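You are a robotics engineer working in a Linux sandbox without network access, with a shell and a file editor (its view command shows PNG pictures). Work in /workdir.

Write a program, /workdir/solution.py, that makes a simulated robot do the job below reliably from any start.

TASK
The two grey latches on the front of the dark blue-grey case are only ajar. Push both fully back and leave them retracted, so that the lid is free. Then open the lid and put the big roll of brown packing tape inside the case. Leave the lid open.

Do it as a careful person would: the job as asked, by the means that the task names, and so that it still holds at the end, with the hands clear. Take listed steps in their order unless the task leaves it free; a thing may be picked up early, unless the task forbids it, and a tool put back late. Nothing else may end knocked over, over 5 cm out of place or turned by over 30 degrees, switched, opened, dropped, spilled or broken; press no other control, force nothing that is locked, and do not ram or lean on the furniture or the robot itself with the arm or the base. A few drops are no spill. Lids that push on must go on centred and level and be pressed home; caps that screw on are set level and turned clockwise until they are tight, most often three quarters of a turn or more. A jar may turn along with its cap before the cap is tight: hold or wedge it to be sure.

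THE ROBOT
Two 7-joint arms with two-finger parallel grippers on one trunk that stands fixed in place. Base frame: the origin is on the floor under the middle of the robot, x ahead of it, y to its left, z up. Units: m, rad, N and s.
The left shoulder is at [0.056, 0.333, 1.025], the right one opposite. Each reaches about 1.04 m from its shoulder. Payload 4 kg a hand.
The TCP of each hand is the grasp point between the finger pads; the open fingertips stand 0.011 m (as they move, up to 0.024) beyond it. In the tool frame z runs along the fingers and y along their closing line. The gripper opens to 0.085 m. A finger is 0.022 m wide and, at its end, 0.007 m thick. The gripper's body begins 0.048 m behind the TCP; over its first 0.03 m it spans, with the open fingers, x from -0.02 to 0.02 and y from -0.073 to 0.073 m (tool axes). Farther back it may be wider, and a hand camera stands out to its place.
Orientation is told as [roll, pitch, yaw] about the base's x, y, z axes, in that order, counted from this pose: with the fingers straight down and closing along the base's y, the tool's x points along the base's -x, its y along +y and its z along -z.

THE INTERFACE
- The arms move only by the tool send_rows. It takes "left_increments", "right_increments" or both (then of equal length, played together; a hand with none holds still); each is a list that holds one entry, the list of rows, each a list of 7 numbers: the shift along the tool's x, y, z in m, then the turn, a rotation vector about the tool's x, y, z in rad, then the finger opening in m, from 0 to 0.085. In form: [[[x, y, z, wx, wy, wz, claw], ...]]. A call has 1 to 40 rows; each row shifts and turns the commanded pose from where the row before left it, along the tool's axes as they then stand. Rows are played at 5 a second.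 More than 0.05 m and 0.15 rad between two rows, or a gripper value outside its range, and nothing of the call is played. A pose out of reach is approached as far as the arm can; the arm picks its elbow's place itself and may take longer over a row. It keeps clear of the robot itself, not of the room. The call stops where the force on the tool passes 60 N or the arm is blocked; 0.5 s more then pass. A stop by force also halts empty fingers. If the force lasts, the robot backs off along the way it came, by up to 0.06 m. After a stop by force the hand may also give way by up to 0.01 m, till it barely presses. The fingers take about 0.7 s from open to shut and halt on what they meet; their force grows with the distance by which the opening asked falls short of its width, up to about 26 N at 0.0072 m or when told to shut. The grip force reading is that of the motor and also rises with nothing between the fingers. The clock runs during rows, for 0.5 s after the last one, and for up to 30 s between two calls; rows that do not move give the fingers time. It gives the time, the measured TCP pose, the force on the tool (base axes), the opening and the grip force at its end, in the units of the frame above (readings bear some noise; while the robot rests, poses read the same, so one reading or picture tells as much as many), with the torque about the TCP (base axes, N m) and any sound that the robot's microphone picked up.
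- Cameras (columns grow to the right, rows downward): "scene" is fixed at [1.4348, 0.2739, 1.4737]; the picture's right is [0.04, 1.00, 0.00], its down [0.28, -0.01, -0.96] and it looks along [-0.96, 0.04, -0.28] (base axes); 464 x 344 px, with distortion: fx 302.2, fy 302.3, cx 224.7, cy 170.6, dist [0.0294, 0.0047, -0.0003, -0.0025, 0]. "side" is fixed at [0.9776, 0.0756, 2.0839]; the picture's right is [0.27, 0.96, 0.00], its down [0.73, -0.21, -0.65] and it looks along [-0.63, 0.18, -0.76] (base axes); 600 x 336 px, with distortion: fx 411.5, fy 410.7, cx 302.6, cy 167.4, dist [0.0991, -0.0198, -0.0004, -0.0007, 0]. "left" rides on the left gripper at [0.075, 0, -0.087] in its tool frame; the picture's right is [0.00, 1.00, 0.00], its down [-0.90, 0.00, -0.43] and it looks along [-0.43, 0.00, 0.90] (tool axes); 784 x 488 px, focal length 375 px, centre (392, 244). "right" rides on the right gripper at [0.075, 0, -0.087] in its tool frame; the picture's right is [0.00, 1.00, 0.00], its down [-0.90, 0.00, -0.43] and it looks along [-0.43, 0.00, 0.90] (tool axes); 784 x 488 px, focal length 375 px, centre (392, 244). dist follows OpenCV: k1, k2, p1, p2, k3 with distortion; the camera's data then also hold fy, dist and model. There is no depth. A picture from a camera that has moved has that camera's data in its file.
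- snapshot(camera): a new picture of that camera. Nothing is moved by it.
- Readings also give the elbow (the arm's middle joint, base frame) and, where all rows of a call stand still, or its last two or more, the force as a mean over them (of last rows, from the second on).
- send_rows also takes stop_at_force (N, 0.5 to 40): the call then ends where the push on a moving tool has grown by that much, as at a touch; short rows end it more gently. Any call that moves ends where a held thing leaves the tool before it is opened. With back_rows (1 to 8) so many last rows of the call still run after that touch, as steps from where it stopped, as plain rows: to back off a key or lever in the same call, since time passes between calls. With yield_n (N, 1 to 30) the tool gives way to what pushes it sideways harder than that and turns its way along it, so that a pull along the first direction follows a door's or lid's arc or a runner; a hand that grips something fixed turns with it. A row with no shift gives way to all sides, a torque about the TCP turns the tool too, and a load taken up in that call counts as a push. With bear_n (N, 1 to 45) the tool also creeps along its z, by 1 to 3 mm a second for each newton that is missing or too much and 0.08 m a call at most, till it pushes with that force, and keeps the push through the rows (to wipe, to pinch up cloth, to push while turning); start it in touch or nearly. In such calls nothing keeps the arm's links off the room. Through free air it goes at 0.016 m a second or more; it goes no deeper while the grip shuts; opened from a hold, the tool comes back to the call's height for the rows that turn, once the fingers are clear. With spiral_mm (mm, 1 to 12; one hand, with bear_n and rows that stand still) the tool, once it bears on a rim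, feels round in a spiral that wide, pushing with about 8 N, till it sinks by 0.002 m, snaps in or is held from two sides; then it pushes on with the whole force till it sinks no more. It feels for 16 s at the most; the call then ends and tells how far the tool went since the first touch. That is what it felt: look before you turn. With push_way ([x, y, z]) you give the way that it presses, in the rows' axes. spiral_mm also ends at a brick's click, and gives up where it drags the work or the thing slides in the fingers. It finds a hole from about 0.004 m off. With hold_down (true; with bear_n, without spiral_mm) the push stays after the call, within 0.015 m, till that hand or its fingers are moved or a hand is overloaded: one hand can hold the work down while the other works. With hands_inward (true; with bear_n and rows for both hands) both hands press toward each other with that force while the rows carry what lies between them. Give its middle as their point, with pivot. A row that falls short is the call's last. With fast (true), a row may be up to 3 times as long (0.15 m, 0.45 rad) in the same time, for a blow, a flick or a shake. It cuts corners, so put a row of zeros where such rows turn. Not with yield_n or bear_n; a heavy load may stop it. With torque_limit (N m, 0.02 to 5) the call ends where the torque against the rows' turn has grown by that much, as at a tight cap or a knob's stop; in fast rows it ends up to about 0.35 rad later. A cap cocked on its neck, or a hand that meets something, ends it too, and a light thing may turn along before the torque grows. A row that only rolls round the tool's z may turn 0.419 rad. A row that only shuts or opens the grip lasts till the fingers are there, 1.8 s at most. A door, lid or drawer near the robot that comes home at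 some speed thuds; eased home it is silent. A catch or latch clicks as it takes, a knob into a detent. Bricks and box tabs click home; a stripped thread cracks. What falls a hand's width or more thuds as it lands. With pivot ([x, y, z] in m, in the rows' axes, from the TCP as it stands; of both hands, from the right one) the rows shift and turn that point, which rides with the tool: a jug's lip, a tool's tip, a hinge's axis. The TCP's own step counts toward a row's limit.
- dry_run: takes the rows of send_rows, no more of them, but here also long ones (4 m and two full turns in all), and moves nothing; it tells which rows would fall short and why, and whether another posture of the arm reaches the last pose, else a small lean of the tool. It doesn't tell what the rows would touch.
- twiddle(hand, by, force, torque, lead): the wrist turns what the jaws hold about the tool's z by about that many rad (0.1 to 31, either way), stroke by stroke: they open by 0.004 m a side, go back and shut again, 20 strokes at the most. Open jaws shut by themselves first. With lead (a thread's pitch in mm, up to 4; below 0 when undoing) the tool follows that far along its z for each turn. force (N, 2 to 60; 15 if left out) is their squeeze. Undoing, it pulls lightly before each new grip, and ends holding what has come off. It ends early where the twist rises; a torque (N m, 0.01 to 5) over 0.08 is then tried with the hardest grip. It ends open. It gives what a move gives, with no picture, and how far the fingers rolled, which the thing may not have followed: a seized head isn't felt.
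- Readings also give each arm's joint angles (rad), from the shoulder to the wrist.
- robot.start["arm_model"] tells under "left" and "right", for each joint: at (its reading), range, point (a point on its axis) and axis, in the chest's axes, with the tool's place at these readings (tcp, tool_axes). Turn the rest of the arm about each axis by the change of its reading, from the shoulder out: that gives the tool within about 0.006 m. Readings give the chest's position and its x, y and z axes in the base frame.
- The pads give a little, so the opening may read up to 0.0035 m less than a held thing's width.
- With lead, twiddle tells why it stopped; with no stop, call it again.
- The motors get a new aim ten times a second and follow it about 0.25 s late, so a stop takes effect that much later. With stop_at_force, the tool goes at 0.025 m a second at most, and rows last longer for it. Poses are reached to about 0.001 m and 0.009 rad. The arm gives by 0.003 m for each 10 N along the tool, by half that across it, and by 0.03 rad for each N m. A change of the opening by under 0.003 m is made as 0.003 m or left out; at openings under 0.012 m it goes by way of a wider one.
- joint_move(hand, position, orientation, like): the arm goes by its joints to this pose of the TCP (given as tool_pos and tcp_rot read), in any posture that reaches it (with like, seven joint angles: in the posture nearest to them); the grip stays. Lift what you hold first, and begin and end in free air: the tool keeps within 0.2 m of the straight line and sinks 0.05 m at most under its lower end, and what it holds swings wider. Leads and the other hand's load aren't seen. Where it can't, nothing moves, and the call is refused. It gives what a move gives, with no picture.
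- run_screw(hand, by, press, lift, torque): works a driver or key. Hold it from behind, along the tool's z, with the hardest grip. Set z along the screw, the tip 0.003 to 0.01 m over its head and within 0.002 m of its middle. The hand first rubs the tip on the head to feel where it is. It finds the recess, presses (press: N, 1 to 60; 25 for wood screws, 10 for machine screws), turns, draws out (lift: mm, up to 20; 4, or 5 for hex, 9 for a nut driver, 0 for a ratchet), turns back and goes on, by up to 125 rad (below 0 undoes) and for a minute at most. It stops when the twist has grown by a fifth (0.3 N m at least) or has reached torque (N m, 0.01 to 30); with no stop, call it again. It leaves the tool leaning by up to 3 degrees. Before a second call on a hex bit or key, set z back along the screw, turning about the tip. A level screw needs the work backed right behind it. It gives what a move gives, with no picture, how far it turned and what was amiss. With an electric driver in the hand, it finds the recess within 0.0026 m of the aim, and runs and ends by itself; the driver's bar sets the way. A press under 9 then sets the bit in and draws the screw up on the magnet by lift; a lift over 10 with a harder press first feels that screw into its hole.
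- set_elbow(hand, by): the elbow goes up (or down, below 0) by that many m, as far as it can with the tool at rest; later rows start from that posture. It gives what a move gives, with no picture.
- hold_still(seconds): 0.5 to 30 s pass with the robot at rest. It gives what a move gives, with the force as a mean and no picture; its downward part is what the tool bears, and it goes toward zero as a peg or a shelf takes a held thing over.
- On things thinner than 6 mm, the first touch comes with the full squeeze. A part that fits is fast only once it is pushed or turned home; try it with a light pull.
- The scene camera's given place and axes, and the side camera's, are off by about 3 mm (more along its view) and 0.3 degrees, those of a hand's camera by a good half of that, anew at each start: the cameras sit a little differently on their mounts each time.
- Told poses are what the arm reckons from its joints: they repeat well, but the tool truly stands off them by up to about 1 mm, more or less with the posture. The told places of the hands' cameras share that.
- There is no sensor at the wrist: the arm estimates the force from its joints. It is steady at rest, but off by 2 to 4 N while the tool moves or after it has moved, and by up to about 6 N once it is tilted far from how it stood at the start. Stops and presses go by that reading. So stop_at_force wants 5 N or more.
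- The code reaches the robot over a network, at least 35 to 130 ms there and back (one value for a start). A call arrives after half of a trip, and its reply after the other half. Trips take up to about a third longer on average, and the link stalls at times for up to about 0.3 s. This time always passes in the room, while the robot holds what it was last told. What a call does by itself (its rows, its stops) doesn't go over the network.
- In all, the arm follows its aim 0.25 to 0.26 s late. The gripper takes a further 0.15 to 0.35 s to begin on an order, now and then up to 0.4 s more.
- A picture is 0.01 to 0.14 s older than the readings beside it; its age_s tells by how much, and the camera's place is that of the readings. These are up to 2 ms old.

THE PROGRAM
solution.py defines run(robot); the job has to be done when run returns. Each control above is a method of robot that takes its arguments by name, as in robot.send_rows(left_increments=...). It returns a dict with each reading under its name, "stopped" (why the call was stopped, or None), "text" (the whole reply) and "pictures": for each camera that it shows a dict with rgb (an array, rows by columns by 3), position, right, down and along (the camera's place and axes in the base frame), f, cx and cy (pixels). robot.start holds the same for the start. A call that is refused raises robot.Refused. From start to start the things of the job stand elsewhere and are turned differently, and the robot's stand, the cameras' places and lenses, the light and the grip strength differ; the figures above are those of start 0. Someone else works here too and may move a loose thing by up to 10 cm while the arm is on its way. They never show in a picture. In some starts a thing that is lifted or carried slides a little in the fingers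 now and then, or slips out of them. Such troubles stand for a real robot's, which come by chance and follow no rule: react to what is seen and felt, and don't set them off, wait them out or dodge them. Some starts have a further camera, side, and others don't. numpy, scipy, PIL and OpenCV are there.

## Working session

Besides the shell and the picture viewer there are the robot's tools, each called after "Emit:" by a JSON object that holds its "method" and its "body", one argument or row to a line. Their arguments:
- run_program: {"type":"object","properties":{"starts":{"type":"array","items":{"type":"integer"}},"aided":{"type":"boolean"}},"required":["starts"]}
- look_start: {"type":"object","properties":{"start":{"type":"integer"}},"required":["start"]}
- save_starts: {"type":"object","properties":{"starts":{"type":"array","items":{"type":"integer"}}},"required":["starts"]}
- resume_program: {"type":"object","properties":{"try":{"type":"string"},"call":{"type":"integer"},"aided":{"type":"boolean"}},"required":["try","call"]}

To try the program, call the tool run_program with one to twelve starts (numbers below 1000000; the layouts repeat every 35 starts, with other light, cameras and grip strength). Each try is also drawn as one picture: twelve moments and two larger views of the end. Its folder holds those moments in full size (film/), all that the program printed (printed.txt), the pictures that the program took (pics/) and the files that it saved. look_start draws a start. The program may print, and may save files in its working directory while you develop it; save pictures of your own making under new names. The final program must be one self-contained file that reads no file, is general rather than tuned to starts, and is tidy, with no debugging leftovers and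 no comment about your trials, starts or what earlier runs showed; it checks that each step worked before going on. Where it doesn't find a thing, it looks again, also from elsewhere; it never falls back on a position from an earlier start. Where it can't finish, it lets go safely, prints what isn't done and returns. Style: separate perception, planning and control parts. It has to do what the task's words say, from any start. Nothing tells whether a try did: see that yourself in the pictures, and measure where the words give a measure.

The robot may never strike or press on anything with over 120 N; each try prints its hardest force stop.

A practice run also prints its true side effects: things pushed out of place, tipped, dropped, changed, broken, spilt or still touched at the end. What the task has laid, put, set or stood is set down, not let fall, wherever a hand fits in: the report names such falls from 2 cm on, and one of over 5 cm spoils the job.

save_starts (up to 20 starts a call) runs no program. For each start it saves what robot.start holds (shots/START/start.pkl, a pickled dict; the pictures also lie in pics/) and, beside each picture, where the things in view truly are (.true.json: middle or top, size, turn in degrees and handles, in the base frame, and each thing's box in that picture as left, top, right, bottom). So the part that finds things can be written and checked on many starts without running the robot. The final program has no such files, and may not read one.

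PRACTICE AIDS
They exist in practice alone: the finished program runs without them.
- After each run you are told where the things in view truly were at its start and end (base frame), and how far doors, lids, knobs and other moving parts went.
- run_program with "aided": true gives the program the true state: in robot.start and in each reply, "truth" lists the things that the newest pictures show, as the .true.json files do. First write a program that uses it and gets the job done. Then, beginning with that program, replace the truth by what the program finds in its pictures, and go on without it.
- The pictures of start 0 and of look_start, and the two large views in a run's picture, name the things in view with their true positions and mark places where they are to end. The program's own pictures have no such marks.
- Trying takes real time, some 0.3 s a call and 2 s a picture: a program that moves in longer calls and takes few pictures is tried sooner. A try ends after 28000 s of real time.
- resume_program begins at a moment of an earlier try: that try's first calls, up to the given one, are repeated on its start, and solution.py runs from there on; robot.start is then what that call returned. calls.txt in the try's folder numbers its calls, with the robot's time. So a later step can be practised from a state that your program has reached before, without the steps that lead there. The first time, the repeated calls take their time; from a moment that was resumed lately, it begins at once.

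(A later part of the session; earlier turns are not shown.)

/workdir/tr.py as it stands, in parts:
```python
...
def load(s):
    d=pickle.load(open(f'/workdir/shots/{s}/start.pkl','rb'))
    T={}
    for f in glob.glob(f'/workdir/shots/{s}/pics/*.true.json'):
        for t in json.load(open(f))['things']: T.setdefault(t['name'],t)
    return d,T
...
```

```bash
cd /workdir && cat src/c_case.py src/e_arm.py
```

```text
def visible_edges(view, case, boxes, spacing):
    """The points on the edges of the boxes that this view shows (case frame), and their directions."""
    points, directions = map(np.vstack, zip(*(box.edges(spacing) for box in boxes)))
    eye = case.to_local(view.position)
    seen = view.project(case.to_base(points))[1]
    for box in case_boxes(case.lid):
        seen &= ~box.blocks(eye, points)
    return points[seen], directions[seen]


def edge_profiles(view, points, directions, offsets):
    """Strength of the colour step across an edge, at these pixel offsets from each of its points."""
    pixels = view.project(points)[0]
    along = unit(view.project(points + 0.002 * directions)[0] - pixels + 1e-9)
    across = along[:, ::-1] * [1, -1]
    spots = (pixels[:, None, None] + offsets[:, None, None] * across[:, None, None]
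             + np.array([-3.0, -1.0, 1.0, 3.0])[:, None] * along[:, None, None])
    half = 0.75 * across[:, None, None]
    step = (view.sample(view.log, spots + half) - view.sample(view.log, spots - half)).mean(2)
    return np.sqrt((step ** 2).mean(-1)), pixels, across


def edge_support(view, case, boxes):
    """Number of the model's edge points in sight, and how many of them lie on an edge of the picture."""
    points, directions = visible_edges(view, case, boxes, 0.015)
    if not len(points):
        return 0, 0.0
    strength = edge_profiles(view, case.to_base(points), directions @ case.R.T, np.arange(-1.5, 1.6, 0.5))[0]
    return len(points), float(np.clip((strength.max(1) - 0.02) / 0.05, 0, 1).sum())


def fit_case(views, case, reaches=(0.02, 0.01, 0.005, 0.003), fit_height=False):
    """Draw the model's edges onto those of the pictures, searching ever nearer to the model."""
    for reach in reaches:
        matches = []
        for view in views:
            points, directions = visible_edges(view, case, case_boxes(case.lid), 0.01)
            if len(points) < 10:
                continue
            world = case.to_base(points)
            metres_per_pixel = (world - view.position) @ view.axes[2] / view.focal[0]
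            span = max(2.5, reach / np.median(metres_per_pixel))
            offsets = np.arange(-span, span + 0.01, 0.25 if span < 6 else 0.5)
            strength, pixels, across = edge_profiles(view, world, directions @ case.R.T, offsets)
            best = (strength * np.exp(-0.7 * (offsets / span) ** 2)).argmax(1)
            weight = np.clip((strength[np.arange(len(best)), best] - 0.015) / 0.06, 0, 1)
            weight[(best == 0) | (best == len(offsets) - 1)] = 0
            matches.append((view, points, pixels + offsets[best, None] * across, across, weight / span))
        if not matches:
            return case

        def moved(d):
            return replace(case, x=case.x + d[0], y=case.y + d[1], yaw=case.yaw + d[2], dz=case.dz + d[3] * fit_height)

        def residuals(d):
            trial = moved(d)
            parts = [((view.project(trial.to_base(points))[0] - found) * across).sum(1) * weight
                     for view, points, found, across, weight in matches]
            return np.concatenate(parts + [10 * d])

        case = moved(least_squares(residuals, np.zeros(4), loss="cauchy", f_scale=0.25, x_scale=0.01).x)
    return case


def blemish_map(view):
    """Per pixel, from 0 to 1: how unlike the plain, cool grey of the case the picture is."""
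    soft = cv2.GaussianBlur(view.log, (0, 0), 1.0)
    slope = np.sqrt((cv2.Sobel(soft, cv2.CV_32F, 1, 0) ** 2 + cv2.Sobel(soft, cv2.CV_32F, 0, 1) ** 2).mean(2)) / 8
    warmth = soft[..., 0] - soft[..., 2]
    return np.maximum(np.clip((slope - 0.008) / 0.02, 0, 1), np.clip((warmth - 0.08) / 0.1, 0, 1))


def oriented_edge_maps(view, bins=12):
    """For each direction of a line: from 0 to 1, how clearly such a line passes near each pixel."""
    gx, gy = (cv2.Sobel(view.log, cv2.CV_32F, *order) / 8 for order in ((1, 0), (0, 1)))
    maps = []
    for angle in np.arange(bins) * np.pi / bins:
        across = np.sqrt(((gy * np.cos(angle) - gx * np.sin(angle)) ** 2).mean(2))
        along = np.sqrt(((gx * np.cos(angle) + gy * np.sin(angle)) ** 2).mean(2))
        clear = np.clip((across - 2.0 * along - 0.01) / 0.05, 0, 1).astype(np.float32)
        maps.append(cv2.dilate(cv2.GaussianBlur(clear, (0, 0), 0.8), np.ones((5, 5), np.uint8)))
    return np.array(maps)


def search_case(views, count=8):
    """The likeliest places of the shut case on the table, from a search over all within reach."""
    grid = np.stack(np.meshgrid(np.arange(-0.5, 1.3, 0.02), np.arange(-1.4, 1.4, 0.02), [0.0]), -1).reshape(-1, 3)
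    grid = grid[(np.hypot(grid[:, 0], grid[:, 1]) > 0.35) & (np.hypot(grid[:, 0], grid[:, 1]) < 1.4)]
    blemishes = [blemish_map(view) for view in views]
    disc = np.array([r * heading(a) + LID_TOP_Z * Z_AXIS for r in (0.04, 0.1) for a in np.arange(10) * np.pi / 5])
    bad, seen = np.zeros(len(grid)), np.zeros(len(grid))
    for view, blemish in zip(views, blemishes):
        pixels, ok = view.project(grid[:, None] + disc)
        bad += (blemish[view.index(pixels)[::-1]] * ok).sum(1)
        seen += ok.sum(1)
    grid = grid[(seen >= 8) & (bad < 0.3 * seen)]
    if not len(grid):
        return []

    box = body_box(LID_TOP_Z)
    points, directions = box.edges(0.04)
    top = np.array([[x, y, LID_TOP_Z] for x in np.linspace(-0.145, 0.145, 7) for y in np.linspace(-0.105, 0.105, 5)])
    middle, half = np.add(box.low, box.high) / 2, np.subtract(box.high, box.low) / 2
    outward = np.sign(points - middle) * (directions == 0)
    yaws = np.radians(np.arange(0, 180, 4))
    score = np.zeros((len(yaws), len(grid)))
    for view, blemish in zip(views, blemishes):
        maps = oriented_edge_maps(view)
        for i, yaw in enumerate(yaws):
            R = rotation(Z_AXIS, yaw)
            world = grid[:, None] + points @ R.T
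            pixels, ok = view.project(world)
            eye = (view.position - grid) @ R - middle
            ok &= (eye[:, None] * outward > half).any(-1)
            run = view.project(world + 0.01 * directions @ R.T)[0] - pixels
            which = np.rint(np.arctan2(run[..., 1], run[..., 0]) * len(maps) / np.pi).astype(int) % len(maps)
            score[i] += ((maps[(which, *view.index(pixels)[::-1])] - 0.25) * ok).sum(1)
            pixels, ok = view.project(grid[:, None] + top @ R.T)
            score[i] += ((0.2 - blemish[view.index(pixels)[::-1]]) * ok).sum(1)
    found = []
    for _ in range(count):
        i, j = np.unravel_index(score.argmax(), score.shape)
        found.append(Case(grid[j, 0], grid[j, 1], yaws[i]))
        score[np.ix_(np.abs(np.sin(yaws - yaws[i])) < 0.2, np.linalg.norm(grid - grid[j], axis=1) < 0.05)] = -1e9
    return found


def case_evidence(views, case):
    """How well the pictures bear out a case at this place: clear edges around plain faces."""
    faces = [[x, y, LID_TOP_Z] for x in np.linspace(-0.155, 0.155, 10) for y in np.linspace(-0.115, 0.115, 8)]
    for z in np.linspace(0.85, 0.98, 4):
        faces += [[x, s * CASE_HALF_Y, z] for x in np.linspace(-0.15, 0.15, 6) for s in (-1, 1)]
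        faces += [[s * CASE_HALF_X, y, z] for y in np.linspace(-0.11, 0.11, 5) for s in (-1, 1)]
    faces = np.array(faces)
    total, count = 0.0, 0
    for view in views:
        in_sight, on_edge = edge_support(view, case, case_boxes(0))
        pixels, ok = view.project(case.to_base(faces))
        ok &= ~body_box(LID_TOP_Z).blocks(case.to_local(view.position), faces)
        total += on_edge - blemish_map(view)[view.index(pixels[ok])[::-1]].sum()
        count += in_sight
    return total / (count + 30)


def find_case(views):
    """The shut case (its front and back not yet told apart) and how sure that is, or None."""
    fits = [fit_case(views, guess) for guess in search_case(views)]
    rated = [(case_evidence(views, case), case) for case in fits]
    return max(rated, key=lambda entry: entry[0], default=(0.0, None))


# ======================================================================================
# Planning
# ======================================================================================

FINGER_HALF_WIDTH = 0.011
OPEN, OPEN_TIP, SHUT_TIP = 0.085, 0.011, 0.0235
CAMERA_IN_TOOL = np.array([0.075, 0.0, -0.087])
CAMERA_AXES_IN_TOOL = np.array([[0.0, -0.902, -0.431], [1.0, 0.0, 0.0], [0.0, -0.431, 0.902]])

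# Balls (x, y, z, radius in the tool frame) that cover the hand behind its fingers, and the wrist.
HAND_BALLS = np.array(
    [[0, y, -0.072, 0.024] for y in (-0.05, -0.025, 0, 0.025, 0.05)]
    + [[0, 0, z, 0.043] for z in (-0.105, -0.135)]
    + [[0, 0, z, 0.048] for z in (-0.17, -0.21, -0.25)]
    + [[0.075, 0, -0.1, 0.033], [0.055, -0.025, -0.165, 0.025], [0.055, 0.025, -0.165, 0.025]])
# Balls along the arm: from joint, to joint, share of the way, radius.
LINK_BALLS = ([(1, 3, t, 0.055) for t in np.linspace(0.2, 0.85, 5)] + [(3, 5, 0.0, 0.07)]
              + [(3, 5, t, 0.05) for t in np.linspace(0.2, 0.8, 4)] + [(3, 5, 1.0, 0.062)])


class Arm:
    """Kinematics of one arm. Every method takes whole batches of postures."""

    def __init__(self, start, hand):
        model, chest = start["arm_model"][hand], np.asarray(start["chest position"], float)
        self.hand = hand
        self.rest = np.asarray(model["at"], float)
        self.low, self.high = np.asarray(model["range"], float).T
        self.points = np.asarray(model["point"], float) + chest
        self.axes = unit(model["axis"])
        self.tcp = np.asarray(model["tcp"], float) + chest
        self.tool = Rotation.from_matrix(np.asarray(model["tool_axes"], float).T).as_matrix()
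        self.cross = np.array([np.cross(np.eye(3), axis) for axis in self.axes])
        self.shoulder = np.array([*self.points[0, :2], self.points[1, 2]])

    def forward(self, q):
        """TCP, tool axes, and the places and axes of the joints."""
        turn = np.asarray(q) - self.rest
        R, shift = np.broadcast_to(np.eye(3), turn.shape[:-1] + (3, 3)), 0.0
        points, axes = [], []
        for i, cross in enumerate(self.cross):
            points.append(R @ self.points[i] + shift)
            axes.append(R @ self.axes[i])
            angle = turn[..., i, None, None]
            R = R @ (np.eye(3) + np.sin(angle) * cross + (1 - np.cos(angle)) * (cross @ cross))
            shift = points[-1] - R @ self.points[i]
        return R @ self.tcp + shift, R @ self.tool, np.stack(points, -2), np.stack(axes, -2)

    def pose(self, q):
        return Pose(*self.forward(q)[:2])

    def solve(self, q, p, R, steps, settle=0.0):
        """Follow the shortest way in the joints to the poses (p, R), as the robot does.

        With settle, the spare freedom is used to draw the joints off their ends.
        Gives the postures and what is left of the error (m)."""
        for step in range(steps + 1):
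            tcp, axes_now, points, axes = self.forward(q)
            turn = Rotation.from_matrix(R @ axes_now.swapaxes(-1, -2)).as_rotvec()
            error = np.concatenate([p - tcp, 0.25 * turn], -1)
            if step == steps:
                return q, np.linalg.norm(error, axis=-1)
            J = np.concatenate([np.cross(axes, tcp[:, None] - points), 0.25 * axes], -1).swapaxes(-1, -2)
            drift = -(settle if step < steps - 5 else 0.0) * ((2 * q - self.low - self.high) / (self.high - self.low)) ** 3
            wanted = error - (J @ drift[..., None])[..., 0]
            dq = drift + (J.swapaxes(-1, -2) @ np.linalg.solve(J @ J.swapaxes(-1, -2) + 2e-4 * np.eye(6), wanted[..., None]))[..., 0]
            q = np.clip(q + dq * np.minimum(1, 0.5 / (np.abs(dq).max(-1, keepdims=True) + 1e-9)), self.low, self.high)

    def room(self, q):
        """How far the nearest joint is from its end (rad); a stretched elbow counts as at its end."""
        room = np.minimum(q - self.low, self.high - q)
        room[..., 3] = np.minimum(q[..., 3] - 0.25, self.high[3] - q[..., 3] + 0.1)
        return room.min(-1)

    def balls(self, q, tool_balls):
        """Centres and radii of balls that cover the arm's links, followed by those that ride on the tool."""
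        tcp, R, points, _ = self.forward(q)
        links = np.stack([points[..., a, :] * (1 - t) + points[..., b, :] * t for a, b, t, _ in LINK_BALLS], -2)
        riding = tcp[..., None, :] + tool_balls[:, :3] @ R.swapaxes(-1, -2)
        return np.concatenate([links, riding], -2), np.r_[[ball[3] for ball in LINK_BALLS], tool_balls[:, 3]]

    def capsules(self, q):
        """The arm in one posture as an obstacle to the other: (from, to, radius)."""
        tcp, R, points, _ = self.forward(q)
        return [(self.shoulder * [1, 1, 0], self.shoulder, 0.06), (points[1], points[3], 0.065),
                (points[3], points[5], 0.065), (points[5], tcp - 0.03 * R[:, 2], 0.09)]
```

```bash
cd /workdir && cat src/f_plan.py src/g_opts.py
```

```text
def finger_balls(opening):
    return np.array([[0, s * (opening / 2 + out), z, r] for s in (-1, 1)
                     for out, z, r in ((0.003, 0.012, 0.013), (0.008, -0.012, 0.016), (0.018, -0.038, 0.018))])


def segment_distance(points, a, b):
    along = np.clip((points - a) @ (b - a) / ((b - a) @ (b - a) + 1e-12), 0, 1)
    return np.linalg.norm(points - a - along[..., None] * (b - a), axis=-1)


FITTINGS = Box((-0.15, -0.185, 1.0), (0.15, -CASE_HALF_Y, 1.065))
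MAST = [(np.array([-0.08, 0, 0.7]), np.array([-0.08, 0, 1.5]), 0.04),
        (np.array([-0.08, 0, 1.55]), np.array([-0.08, 0, 1.55]), 0.13)]
CLUTTER_TOP_Z = 0.97
REAR_LIMIT_X = -0.4


@dataclass(frozen=True)
class Scene:
    """What an arm has to keep clear of at one point of a route."""
    case: Case
    boxes: list
    fingers: float = None            # their opening, or None where they are meant to touch the case
    hand_floor: float = CLUTTER_TOP_Z

    def clearance(self, arm, q, other_arm):
        tool_balls = HAND_BALLS if self.fingers is None else np.vstack([HAND_BALLS, finger_balls(self.fingers)])
        centres, radii = arm.balls(q, tool_balls)
        links = len(LINK_BALLS)
        floor = np.where(np.arange(len(radii)) < links, CLUTTER_TOP_Z - 0.04, self.hand_floor)
        gaps = [centres[..., 2] - floor, centres[..., 0] - REAR_LIMIT_X]
        if self.case:
            local = self.case.to_local(centres)
            gaps += [box.distance(local) for box in self.boxes]
        gaps += [segment_distance(centres, a, b) - r - 0.02 for a, b, r in MAST + other_arm]
        gap = (np.min(gaps, 0) - radii).min(-1)
        column = segment_distance(centres[..., links - 2:, :], arm.shoulder * [1, 1, 0], arm.shoulder) - 0.075
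        upper_arm = np.linalg.norm(centres[..., links:, None, :] - centres[..., None, :4, :], axis=-1).min(-1) - 0.065
        return np.minimum(gap, np.minimum((column - radii[links - 2:]).min(-1), (upper_arm - radii[links:]).min(-1)))


def free_air(case, opening=OPEN, hand_floor=CLUTTER_TOP_Z):
    return Scene(case, case_boxes(case.lid) + [FITTINGS] if case else [], opening, hand_floor)


@dataclass(frozen=True)
class Option:
    """One way to do a step: named waypoints in the base frame, and how little it is liked."""
    cost: float
    way: list                        # of (name, Pose)
    detail: object = None

    def part(self, *names):
        return [pose for name, pose in self.way if name in names]


@dataclass(frozen=True)
class Route:
    hand: str
    option: Option
    start: np.ndarray                # the posture at the first waypoint
    cost: float


def seed_postures(arm, p, R):
    """Elbow-up postures with the wrist in the right direction, one for each of some turns of the wrist."""
    wrist = p - 0.31 * R[:, :, 2] - arm.shoulder
    base = np.arctan2(wrist[:, 1], wrist[:, 0]) * arm.axes[0, 2]
    seeds = []
    for q5, q6, q7 in ((0, 1, -1.5), (0, 1, 1.5), (0, -1, -1.5), (0, -1, 1.5)):
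        seeds.append(np.column_stack([base, np.tile([0.5, 0, 1.4, q5, q6, q7], (len(p), 1))]))
    return seeds


def rank_routes(arm, q_now, other_arm, options, scenes, least_gap=0.008):
    """Play every option through on the arm's model, from several postures; the feasible ones, best first.

    All options have the same number of waypoints, and scenes holds one scene for each."""
    if not options:
        return []
    P = np.array([[pose.p for _, pose in option.way] for option in options])
    Rs = np.array([[pose.R for _, pose in option.way] for option in options])
    reach = np.linalg.norm(P - 0.31 * Rs[..., 2] - arm.shoulder, axis=-1)
    within = np.flatnonzero((reach.max(1) < 0.728) & (reach.min(1) > 0.25))
    if not len(within):
        return []
    seeds = seed_postures(arm, P[within, 0], Rs[within, 0]) + [np.tile(q_now, (len(within), 1))]
    which = np.tile(within, len(seeds))
    q, error = arm.solve(np.vstack(seeds), P[which, 0], Rs[which, 0], steps=25, settle=0.3)
    start, room, gap, jump = q, np.full(len(q), np.inf), np.full(len(q), np.inf), np.zeros(len(q))
    for k, scene in enumerate(scenes):
        before = max(k - 1, 0)
        turns = Rotation.from_matrix(Rs[:, before].swapaxes(1, 2) @ Rs[:, k]).as_rotvec()
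        shifts = P[:, k] - P[:, before]
        count = int(np.ceil(max(np.linalg.norm(shifts[which], axis=1).max() / 0.04,
                                np.linalg.norm(turns[which], axis=1).max() / 0.25, 1)))
        for share in np.arange(1, count + 1) / count:
            if k:
                aim = Rs[which, before] @ Rotation.from_rotvec(turns[which] * share).as_matrix()
                reached, error = arm.solve(q, P[which, before] + shifts[which] * share, aim, steps=3)
                jump, q = np.abs(reached - q).max(1), reached
            room = np.minimum(room, arm.room(q))
            gap = np.minimum(gap, scene.clearance(arm, q, other_arm))
            good = (error < 0.002) & (jump < 0.6) & (room > 0.12) & (gap > least_gap)
            which, q, start, room, gap = which[good], q[good], start[good], room[good], gap[good]
            if not len(which):
                return []
    costs = (np.array([option.cost for option in options])[which] + 0.12 * np.abs(start - q_now).max(1)
             + 4 * np.maximum(0.5 - room, 0) + 40 * np.maximum(least_gap + 0.025 - gap, 0))
    return [Route(arm.hand, options[which[i]], start[i], costs[i]) for i in np.argsort(costs)]


def joint_line(q0, q1, count):
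    return np.moveaxis(np.linspace(q0, q1, count), 0, -2)


def plan_transit(arm, q0, q1, scene, other_arm, rng):
    """Postures to pass from q0 to q1 in straight, clear moves of the joints, or None."""
    ends = scene.clearance(arm, np.array([q0, q1]), other_arm)
    share = np.linspace(0, 1, 30)

    def clear(a, b, gap_a, gap_b):
        needed = np.minimum(0.04, np.minimum(gap_a + 0.1 * share, gap_b + 0.1 * (1 - share)) - 0.004)
        return (scene.clearance(arm, joint_line(a, b, len(share)), other_arm) > needed).all(-1)

    corners = [q0, q1] if clear(q0, q1, *ends) else None
    for spread in (0.25, 0.5, 0.9):
        if corners:
            break
        vias = q0 + (q1 - q0) * rng.uniform(0.1, 0.9, (200, 1)) + rng.normal(0, spread, (200, 7))
        vias = np.clip(vias, arm.low + 0.3, arm.high - 0.3)
        vias = vias[scene.clearance(arm, vias, other_arm) > 0.05]
        vias = vias[clear(q0, vias, ends[0], 1.0) & clear(vias, q1, 1.0, ends[1])]
        if len(vias):
            corners = [q0, vias[(np.linalg.norm(vias - q0, axis=1) + np.linalg.norm(vias - q1, axis=1)).argmin()], q1]
    return corners and [q for a, b in zip(corners, corners[1:]) for q in short_hops(arm, a, b)]


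def short_hops(arm, q0, q1):
    """Split a move of the joints till the tool keeps near a straight line in each part."""
    path = arm.forward(joint_line(q0, q1, 20))[0]
    if segment_distance(path, path[0], path[-1]).max() < 0.15 and path[:, 2].min() > path[[0, -1], 2].min() - 0.035:
        return [q1]
    middle = (q0 + q1) / 2
    return short_hops(arm, q0, middle) + short_hops(arm, middle, q1)


def camera_pose(eye, target, spin):
    """The tool pose that puts its camera at eye with the target above the fingers in the picture."""
    z = unit(target - eye)
    upright = tool_axes(z, np.cross(z, Z_AXIS + 1e-3))
    camera = upright @ rotation(Z_AXIS, spin) @ rotation(X_AXIS, -0.2)
    R = Rotation.from_matrix(camera @ CAMERA_AXES_IN_TOOL.T).as_matrix()
    return Pose(eye - R @ CAMERA_IN_TOOL, R)


def look_options(target, distance, bearings, elevations, rng, count=120):
    """Views of the target from within these ranges of bearing and elevation, their middles preferred."""
    options = []
    for a, b, spin in rng.uniform(-1, 1, (count, 3)):
        bearing, elevation = np.interp(a, (-1, 1), bearings), np.interp(b, (-1, 1), elevations)
        eye = target + distance * (np.cos(elevation) * heading(bearing) + np.sin(elevation) * Z_AXIS)
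        cost = 0.4 * (a * a + b * b) + 0.8 * np.sin(spin * np.pi) ** 2
        options.append(Option(cost, [("look", camera_pose(eye, target, spin * np.pi))]))
    return options


def park_options(arm):
    side = np.sign(arm.shoulder[1])
    return [Option(0.02 * abs(bearing - 100), [("park", Pose(spot, rotation(Z_AXIS, yaw) @ TOOL_DOWN))])
            for bearing in (70, 100, 130) for yaw in np.radians(np.arange(0, 360, 45))
            for spot in [arm.shoulder + 0.3 * heading(side * np.radians(bearing)) + 0.2 * Z_AXIS]]


def near_side(case):
    """-1 or 1: at which end of the case's x the robot stands."""
    return 1.0 if case.to_local(np.zeros(3))[0] > 0 else -1.0


def latch_options(case, x):
    """The shut fingers lie slantwise on the hook of the latch and carry it round to its stop."""
    options = []
    for slope, skew, flip in itertools.product(np.radians([30, 40]), np.radians(np.arange(-60, 61, 15)), (-1, 1)):
        under = np.array([0, -np.sin(slope), -np.cos(slope)])
        inward = np.array([0, np.cos(slope), -np.sin(slope)])
        z = np.cos(skew) * inward + np.sin(skew) * X_AXIS
        R = tool_axes(z, flip * np.cross(under, z))
        lead = FINGER_HALF_WIDTH * np.sin(skew)
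        offset = -0.009 * under + (0.009 - abs(lead)) * inward + lead * X_AXIS - SHUT_TIP * z
        arc = [Pose(latch_tip(x, angle) + offset, R) for angle in np.linspace(LATCH_AJAR, LATCH_STOP + 0.18, 12)]
        clear = arc[0].shifted([0, -0.05, 0.05])
        way = ([("ready", clear), ("above", arc[0].shifted([0, -0.003, 0.015]))] + [("push", pose) for pose in arc]
               + [("leave", arc[-1].shifted([0, -0.005, 0.04])), ("leave", clear)])
        options.append(Option(0.4 * abs(skew) + slope, [(name, case.place(pose)) for name, pose in way]))
    return options, [Scene(case, case_boxes(0))] * len(options[0].way)


def jaw_axes(swing, slope, pitch, flip):
    """Axes of jaws that close along the lid's normal: swung round it, sloped about the hinge and pitched."""
    level = tool_axes(Y_AXIS, flip * X_AXIS)
    return rotation(X_AXIS, -slope) @ rotation(Z_AXIS, -swing) @ rotation(X_AXIS, -pitch) @ level


LID_CAGED = np.radians(14)
LID_ANGLES = np.linspace(LID_CAGED, LID_STOP, 16)


def lid_options(case, rng, count=200):
    """The lower of the open fingers lifts the lid by a latch's keeper and slides in under the rim.

    The lid then lies loosely between the two fingers, which take it over its balance to the stop."""
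    away = -near_side(case)
    corner_x, inset = -away * (CASE_HALF_X - 0.024), 0.024
    knots = np.linspace(LID_CAGED, LID_STOP, 4)
    options = []
    for _ in range(count):
        far, flip = rng.random() < 0.4, rng.choice((-1, 1))
        keeper_x = away * LATCH_XS[far]
        hook_swing = np.radians(50 if far else rng.choice((50, 60, 70)))
        swings = np.radians(np.sort(rng.uniform(20, 100, 4)))
        swings[0] = np.radians(40) if far else hook_swing
        xs = np.full(4, corner_x)
        if far:
            sliding = rng.choice((1, 2))
            xs[:sliding + 1] = np.linspace(keeper_x, corner_x, sliding + 1)
            swings[:sliding + 1] = np.minimum(swings[:sliding + 1], swings[0])
        pitches = np.radians(np.r_[0, rng.choice((0, 0, -8, -15), 3)])

        R = jaw_axes(away * hook_swing, np.radians(12), 0, flip)
        up = R[:, 1] * np.sign(R[2, 1])
        lead = FINGER_HALF_WIDTH * R[:, 0] * np.sign(R[1, 0])
        pad_corner = np.array([keeper_x + away * 0.008 + lead[0], -CASE_HALF_Y - 0.001, KEEPER_UNDERSIDE_Z - 0.0065])
        hook = Pose(pad_corner - lead + OPEN / 2 * up - OPEN_TIP * R[:, 2], R)
        way = [("ready", hook.shifted([-away * 0.04, -0.065, 0.004])), ("near", hook.shifted([-away * 0.005, -0.02, 0.002])),
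               ("hook", hook), ("lift", hook.with_lid(np.radians(3))), ("lift", hook.with_lid(np.radians(6.5)))]
        for angle in LID_ANGLES:
            swing, pitch, x = (np.interp(angle, knots, values) for values in (swings, pitches, xs))
            R = jaw_axes(away * swing, 0, pitch, flip)
            tips = np.array([x, inset - CASE_HALF_Y, (RIM_Z + LID_TOP_Z) / 2 - 0.03 * np.sin(pitch)])
            way.append(("enter" if angle == LID_CAGED else "swing", Pose(tips - OPEN_TIP * R[:, 2], R).with_lid(angle)))
        way.append(("leave", way[-1][1].backed(0.085)))
        cost = 1.0 * far + 0.3 * np.abs(np.diff(swings)).sum() + 1.0 * np.abs(pitches).max()
        options.append(Option(cost, [(name, case.place(pose)) for name, pose in way]))
    angles = [0, 0, 0, np.radians(3), np.radians(6.5), *LID_ANGLES, LID_STOP]
    return options, [Scene(case, case_boxes(angle)) for angle in angles]
```

```bash
cd /workdir && cat tr.py tile.py crop.py t3.py t4.py probe_lib.py; ls runs shots | head -80
```

```text
import pickle,json,glob,numpy as np,os
def load(s):
    d=pickle.load(open(f'/workdir/shots/{s}/start.pkl','rb'))
    T={}
    for f in glob.glob(f'/workdir/shots/{s}/pics/*.true.json'):
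        for t in json.load(open(f))['things']: T.setdefault(t['name'],t)
    return d,T
def case_true(T):
    a=np.array(T['left transit case latch']['pivot']);b=np.array(T['right transit case latch']['pivot'])
    yaw=np.arctan2(*(b-a)[1::-1]);c=np.array(T['transit case lid']['centre'])[:2]
    return c,yaw
import sys,cv2,numpy as np
out=sys.argv[1];cols=int(sys.argv[2]);k=float(sys.argv[3]);ims=[]
for f in sys.argv[4:]:
    im=cv2.imread(f);im=cv2.resize(im,None,fx=k,fy=k,interpolation=cv2.INTER_AREA if k<1 else cv2.INTER_CUBIC)
    import os
    g=float(os.environ.get('G',1));im=(255*(im/255.)**g).astype(np.uint8)
    cv2.putText(im,f.split('/')[-1],(5,15),0,0.5,(0,255,255),1);ims.append(im)
H=max(i.shape[0] for i in ims);W=max(i.shape[1] for i in ims)
ims=[cv2.copyMakeBorder(i,0,H-i.shape[0],0,W-i.shape[1],0) for i in ims]
while len(ims)%cols: ims.append(np.zeros_like(ims[0]))
cv2.imwrite(out,np.vstack([np.hstack(ims[i:i+cols]) for i in range(0,len(ims),cols)]))
import sys,cv2,numpy as np
def crop(f,x0,y0,x1,y1,k,g=0.6):
    im=cv2.imread(f)[y0:y1,x0:x1];im=(255*(im/255.)**g).astype(np.uint8)
    im=cv2.resize(im,None,fx=k,fy=k,interpolation=cv2.INTER_CUBIC)
    for x in range(-(-x0//10)*10,x1,10):
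        X=int((x-x0+.5)*k);cv2.line(im,(X,0),(X,8),(0,255,255));
        if x%20==0: cv2.putText(im,str(x),(X-12,20),0,0.4,(0,255,255))
        for y in range(-(-y0//10)*10,y1,10): cv2.circle(im,(X,int((y-y0+.5)*k)),1,(0,255,255),-1)
    for y in range(-(-y0//10)*10,y1,10):
        Y=int((y-y0+.5)*k);cv2.putText(im,str(y),(2,Y+4),0,0.4,(0,255,255))
    return im
if __name__=='__main__':
    a=sys.argv[2:];ims=[]
    while a:
        ims.append(crop(a[0],*map(int,a[1:6])));a=a[6:]
    W=max(i.shape[1] for i in ims)
    cv2.imwrite(sys.argv[1],np.vstack([cv2.copyMakeBorder(i,0,4,0,W-i.shape[1],0) for i in ims]))
exec(''.join(open('src/'+f).read() for f in ['a_head.py','b_cam.py','c_case.py','e_arm.py']))
from tr import *
import time,sys
def mask(view,d):
    m=np.zeros(view.hidden.shape,np.uint8)
    for h in HANDS:
        A=Arm(d,h);c,tcp=A.balls(np.array(d[h+'_joint angles']));c=np.vstack([c,tcp+[0,.04,.02],tcp+[0,-.04,.02]]);r=np.r_[BALL_RADII,.035,.035]
        px,ok=view.project(c);dep=(c-view.position)@view.axes[2]
        for p,rr,z in zip(px,r,dep):
            if z>.1: cv2.circle(m,(int(p[0]),int(p[1])),int(rr*1.15/z*view.focal[0]),1,-1)
    view.hidden=m>0
for s in range(40):
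    d,T=load(s);c,yaw=case_true(T);o=[]
    for cams in (['scene'],['scene','side']):
        vs=[View(d['pictures'][k]) for k in cams]
        for v in vs: mask(v,d)
        t=time.time();fits=[fit_case(vs,g) for g in search_case(vs)]
        r=sorted([(case_evidence(vs,k),k) for k in fits],key=lambda e:-e[0]);e,k=r[0]
        other=max([a for a,b in r if np.hypot(b.x-k.x,b.y-k.y)>.03 or abs(np.sin(b.yaw-k.yaw))>.1],default=0)
        o.append('%.2f (%.2f) %5.1f %5.1f %5.1f° %.1fs'%(e,other,(k.x-c[0])*1e3,(k.y-c[1])*1e3,(np.degrees(k.yaw-yaw)+90)%180-90,time.time()-t))
    print(s,' | '.join(o))
import glob
exec(''.join(open(f).read() for f in sorted(glob.glob('src/[a-g]*.py'))))
from tr import *
import time,sys
np.set_printoptions(precision=2,suppress=True,linewidth=200)
rng=np.random.default_rng(0)
for s in range(35):
    d,T=load(s);c,yaw=case_true(T);K=Case(*c,yaw);t=time.time()
    A={h:Arm(d,h) for h in HANDS};q={h:np.array(d[h+'_joint angles']) for h in HANDS}
    park={}
    for h,o in zip(HANDS,HANDS[::-1]):
        r=rank_routes(A[h],q[h],A[o].capsules(q[o]),park_options(A[h]),[free_air(replace(K,lid=LID_STOP))],0.03)
        park[h]=r[0].start
    out=[]
    for name,(opts,sc) in (('l0',latch_options(K,-.13)),('l1',latch_options(K,.13)),('lid',lid_options(K,rng))):
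        for h,o in zip(HANDS,HANDS[::-1]):
            r=rank_routes(A[h],q[h],A[o].capsules(park[o]),opts,sc)
            out.append('%s %s %3d %s'%(name,h[0],len(r),'%.2f'%r[0].cost if r else '  - '))
    print('%2d'%s,' | '.join(out),'%.1fs'%(time.time()-t))
import numpy as np, pickle
from scipy.spatial.transform import Rotation as Rot
R0=np.diag([-1.,1,-1])
def rpy2R(r): return Rot.from_euler('xyz',r).as_matrix()@R0
def R2rpy(R): return Rot.from_matrix(R@R0).as_euler('xyz')
def unit(v): v=np.asarray(v,float); return v/np.linalg.norm(v)
def frame(z,x):
    z=unit(z);x=np.asarray(x,float);x=unit(x-z*(x@z));return np.column_stack([x,np.cross(z,x),z])
class B:
    def __init__(s,robot):
        s.r=robot;s.last=robot.start;s.w={'left':.085,'right':.085};s.n=0;s.cmd={}
    def pose(s,h): return np.array(s.last[h+'_tool_pos']),rpy2R(s.last[h+'_tcp_rot'])
    def rows(s,h,way,step=.045,ang=.14,w=None):
        p,R=s.cmd.get(h) or s.pose(h);rows=[]
        if w is not None: s.w[h]=w
        for q,Q in way:
            rv=Rot.from_matrix(R.T@Q).as_rotvec()
            n=int(max(1,np.ceil(np.linalg.norm(q-p)/step),np.ceil(np.linalg.norm(rv)/ang)))
            d=(q-p)/n;dR=Rot.from_rotvec(rv/n).as_matrix()
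            for i in range(n):
                rows.append([float(a) for a in (*(R.T@d),*(rv/n),s.w[h])]);R=R@dR
            p=np.array(q,float)
        return rows
    def go(s,h,way,step=.045,ang=.14,w=None,**kw):
        rows=s.rows(h,way,step,ang,w)
        for i in range(0,len(rows),40):
            s.last=s.r.send_rows(**{h+'_increments':[rows[i:i+40]]},**kw)
            if s.last['stopped']: break
        s.cmd[h]=None if s.last['stopped'] or 'out of reach' in s.last['text'] else way[-1]
        x=[l for l in s.last['text'].split('\n')[17:] if not l.startswith('chest') and 'joints allow' not in l]
        if x: print(x)
        p,R=s.pose(h)
        print(h,'t',s.last['t'],'err',(p-way[-1][0]).round(4),np.round(Rot.from_matrix(R.T@way[-1][1]).magnitude(),3),'F',s.last[h+'_ft_force'],'w',s.last[h+'_width'],'stop',s.last['stopped'],list(s.last.get('pictures',{})))
        return s.last
    def snap(s,c):
        r=s.r.snapshot(camera=c);s.n+=1
        pickle.dump(r,open(f'snap{s.n}.pkl','wb'))
        return r
def truth(r): return {t['name']:t for t in r['truth']}
def skew(a): return np.array([[0,-a[2],a[1]],[a[2],0,-a[0]],[-a[1],a[0],0]])
class Kin:
    def __init__(s,start,h):
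        m=start['arm_model'][h];c=np.array(start['chest position'])
        s.at=np.array(m['at']);s.lo,s.hi=np.array(m['range']).T
        s.pt=np.array(m['point'])+c;s.ax=np.array([unit(a) for a in m['axis']]);s.tcp=np.array(m['tcp'])+c
        s.Rt=np.array(m['tool_axes']).T;u,_,v=np.linalg.svd(s.Rt);s.Rt=u@v
        s.K=[skew(a) for a in s.ax];s.K2=[k@k for k in s.K]
    def fk(s,q):
        R=np.eye(3);t=np.zeros(3);P=[];A=[]
        for i in range(7):
            P.append(R@s.pt[i]+t);A.append(R@s.ax[i])
            d=q[i]-s.at[i];Ri=np.eye(3)+np.sin(d)*s.K[i]+(1-np.cos(d))*s.K2[i]
            t=t+R@(s.pt[i]-Ri@s.pt[i]);R=R@Ri
        return R@s.tcp+t,R@s.Rt,np.array(P),np.array(A)
    def ik(s,p,R,q,n=80,m=.15):
        q=np.array(q,float)
        for _ in range(n):
            x,X,P,A=s.fk(q)
            e=np.r_[p-x,.3*Rot.from_matrix(R@X.T).as_rotvec()]
            if np.linalg.norm(e)<5e-4: return q
            J=np.vstack([np.cross(A,x-P).T,.3*A.T])
            dq=J.T@np.linalg.solve(J@J.T+1e-3*np.eye(6),e)
            q=np.clip(q+dq*min(1,.4/np.abs(dq).max()),s.lo+m,s.hi-m)
    def best(s,p,R,n=40):
        rng=np.random.default_rng(0);out=[]
        for _ in range(n):
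            q=s.ik(p,R,rng.uniform(s.lo,s.hi)*.8)
            if q is not None:
                P=s.fk(q)[2];out.append((min(np.minimum(q-s.lo,s.hi-q).min(),.6)+P[3][2],q))
        out.sort(key=lambda a:-a[0]);return out[0][1] if out else None
def jm(b,h,p,R,like=None):
    k=Kin(pickle.load(open('/workdir/shots/0/start.pkl','rb')),h)
    q=k.best(p,R) if like is None else like
    print('like',None if q is None else q.round(2))
    try:
        b.last=b.r.joint_move(hand=h,position=[float(a) for a in p],orientation=[float(a) for a in R2rpy(R)],like=[float(a) for a in q])
        b.cmd[h]=(p,R);print('jm t',b.last['t'],b.last[h+'_joint angles'],b.last[h+'_tool_pos'],b.last['stopped'],b.last['text'].split('\n')[17:-2])
    except b.r.Refused as e: print('refused',e)
def caseframe(T):
    a=np.array(T['left transit case latch']['pivot']);b=np.array(T['right transit case latch']['pivot'])
    yaw=np.arctan2(*(b-a)[1::-1]);C=Rot.from_euler('z',yaw).as_matrix()
    c=(a+b)/2+C@[0,.137,0];c[2]=0
    return c,C
def now(b):
    return {t['name'][:18]:t['now'] for t in b.last.get('truth',[]) if 'now' in t}
runs:
003_start13
004_start13
005_start29
006_start25
007_start25
008_start25

shots:
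0
1
10
11
12
13
14
15
16
17
18
19
2
20
21
22
23
24
25
26
27
28
29
3
30
31
32
33
34
35
36
37
38
39
4
5
6
7
8
9
```

```bash
cd /workdir && python3 -c "
from tr import *
import json
d,T=load(0)
for k,t in T.items(): print(json.dumps(t)[:700])
print(d.keys())
print(d['pictures']['scene'].keys())
"; ls runs/*/pics | head -80
```

```text
{"name": "left transit case latch", "centre": [0.227, 0.685, 1.035], "handles": [[0.235, 0.678, 1.056]], "moves": "turns", "axis": [0.71, 0.71, 0.0], "pivot": [0.216, 0.697, 1.022], "now": 25.0, "shut_open": [0.0, 80.0], "box": [412, 164, 422, 175]}
{"name": "right transit case latch", "centre": [0.411, 0.869, 1.035], "handles": [[0.418, 0.861, 1.056]], "moves": "turns", "axis": [0.71, 0.71, 0.0], "pivot": [0.4, 0.88, 1.022], "now": 25.0, "shut_open": [0.0, 80.0], "box": [493, 195, 508, 206]}
{"name": "transit case lid", "centre": [0.211, 0.885, 1.102], "handles": [[0.312, 0.784, 1.06]], "moves": "turns", "axis": [-0.71, -0.71, 0.0], "pivot": [0.115, 0.981, 1.05], "now": -0.0, "shut_open": [0.0, 105.0], "box": [407, 98, 544, 200]}
{"name": "packing tape roll", "centre": [0.503, 0.471, 0.824], "size": [0.114, 0.114, 0.048], "yaw": -1.0, "tilt": 0, "foot_top_z": [0.8, 0.848], "box": [363, 271, 401, 312]}
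{"name": "transit case", "centre": [0.216, 0.88, 0.925], "size": [0.35, 0.285, 0.25], "yaw": 45.0, "tilt": 0, "foot_top_z": [0.8, 1.05], "box": [394, 158, 520, 243]}
dict_keys(['stopped', 'text', 't', 'left_tool_pos', 'left_tcp_rot', 'left_ft_force', 'left_moment', 'left_width', 'left_grasp_force', 'left_joint angles', 'left_elbow', 'right_tool_pos', 'right_tcp_rot', 'right_ft_force', 'right_moment', 'right_width', 'right_grasp_force', 'right_joint angles', 'right_elbow', 'chest position', 'chest axes', 'pictures', 'arm_model'])
dict_keys(['position', 'right', 'down', 'along', 'f', 'cx', 'cy', 'fy', 'dist', 'model', 'age_s', 'rgb'])
runs/003_start13/pics:
000_left.json
000_left.png
000_right.json
000_right.png
000_scene.json
000_scene.png
000_side.json
000_side.png
003_right.json
003_right.png
005_right.json
005_right.png
007_right.json
007_right.png
009_right.json
009_right.png
012_right.json
012_right.png

runs/004_start13/pics:
000_left.json
000_left.png
000_right.json
000_right.png
000_scene.json
000_scene.png
000_side.json
000_side.png

runs/005_start29/pics:
000_left.json
000_left.png
000_right.json
000_right.png
000_scene.json
000_scene.png
000_side.json
000_side.png
004_right.json
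004_right.png
006_right.json
006_right.png
008_right.json
008_right.png
010_right.json
010_right.png
013_right.json
013_right.png
015_right.json
015_right.png
017_right.json
017_right.png
022_right.json
022_right.png
024_right.json
024_right.png

runs/006_start25/pics:
000_left.json
000_left.png
000_right.json
000_right.png
000_scene.json
000_scene.png
000_side.json
000_side.png
004_right.json
004_right.png
016_right.json
016_right.png
018_right.json
018_right.png
020_right.json
020_right.png
033_right.json
033_right.png
035_right.json
035_right.png
```

View /workdir/start0/pics/000_side.png

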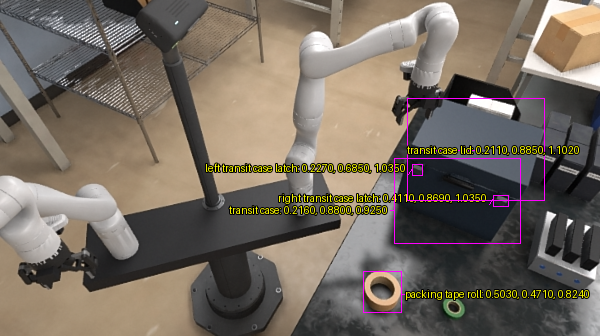

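View /workdir/start0/pics/000_scene.png

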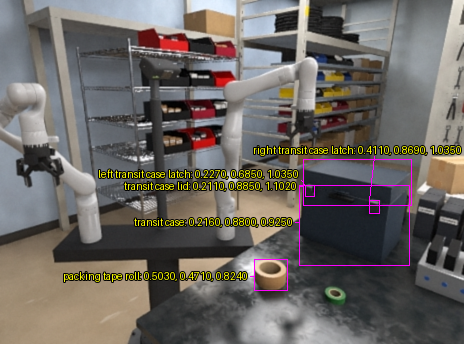

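```bash
cd /workdir && G=0.7 python3 tile.py v/a.png 3 0.6 runs/003_start13/pics/00[3579]_right.png runs/005_start29/pics/00[468]_right.png runs/006_start25/pics/0{04,16,20,33,35}_right.png
```

```text
(no output)
```

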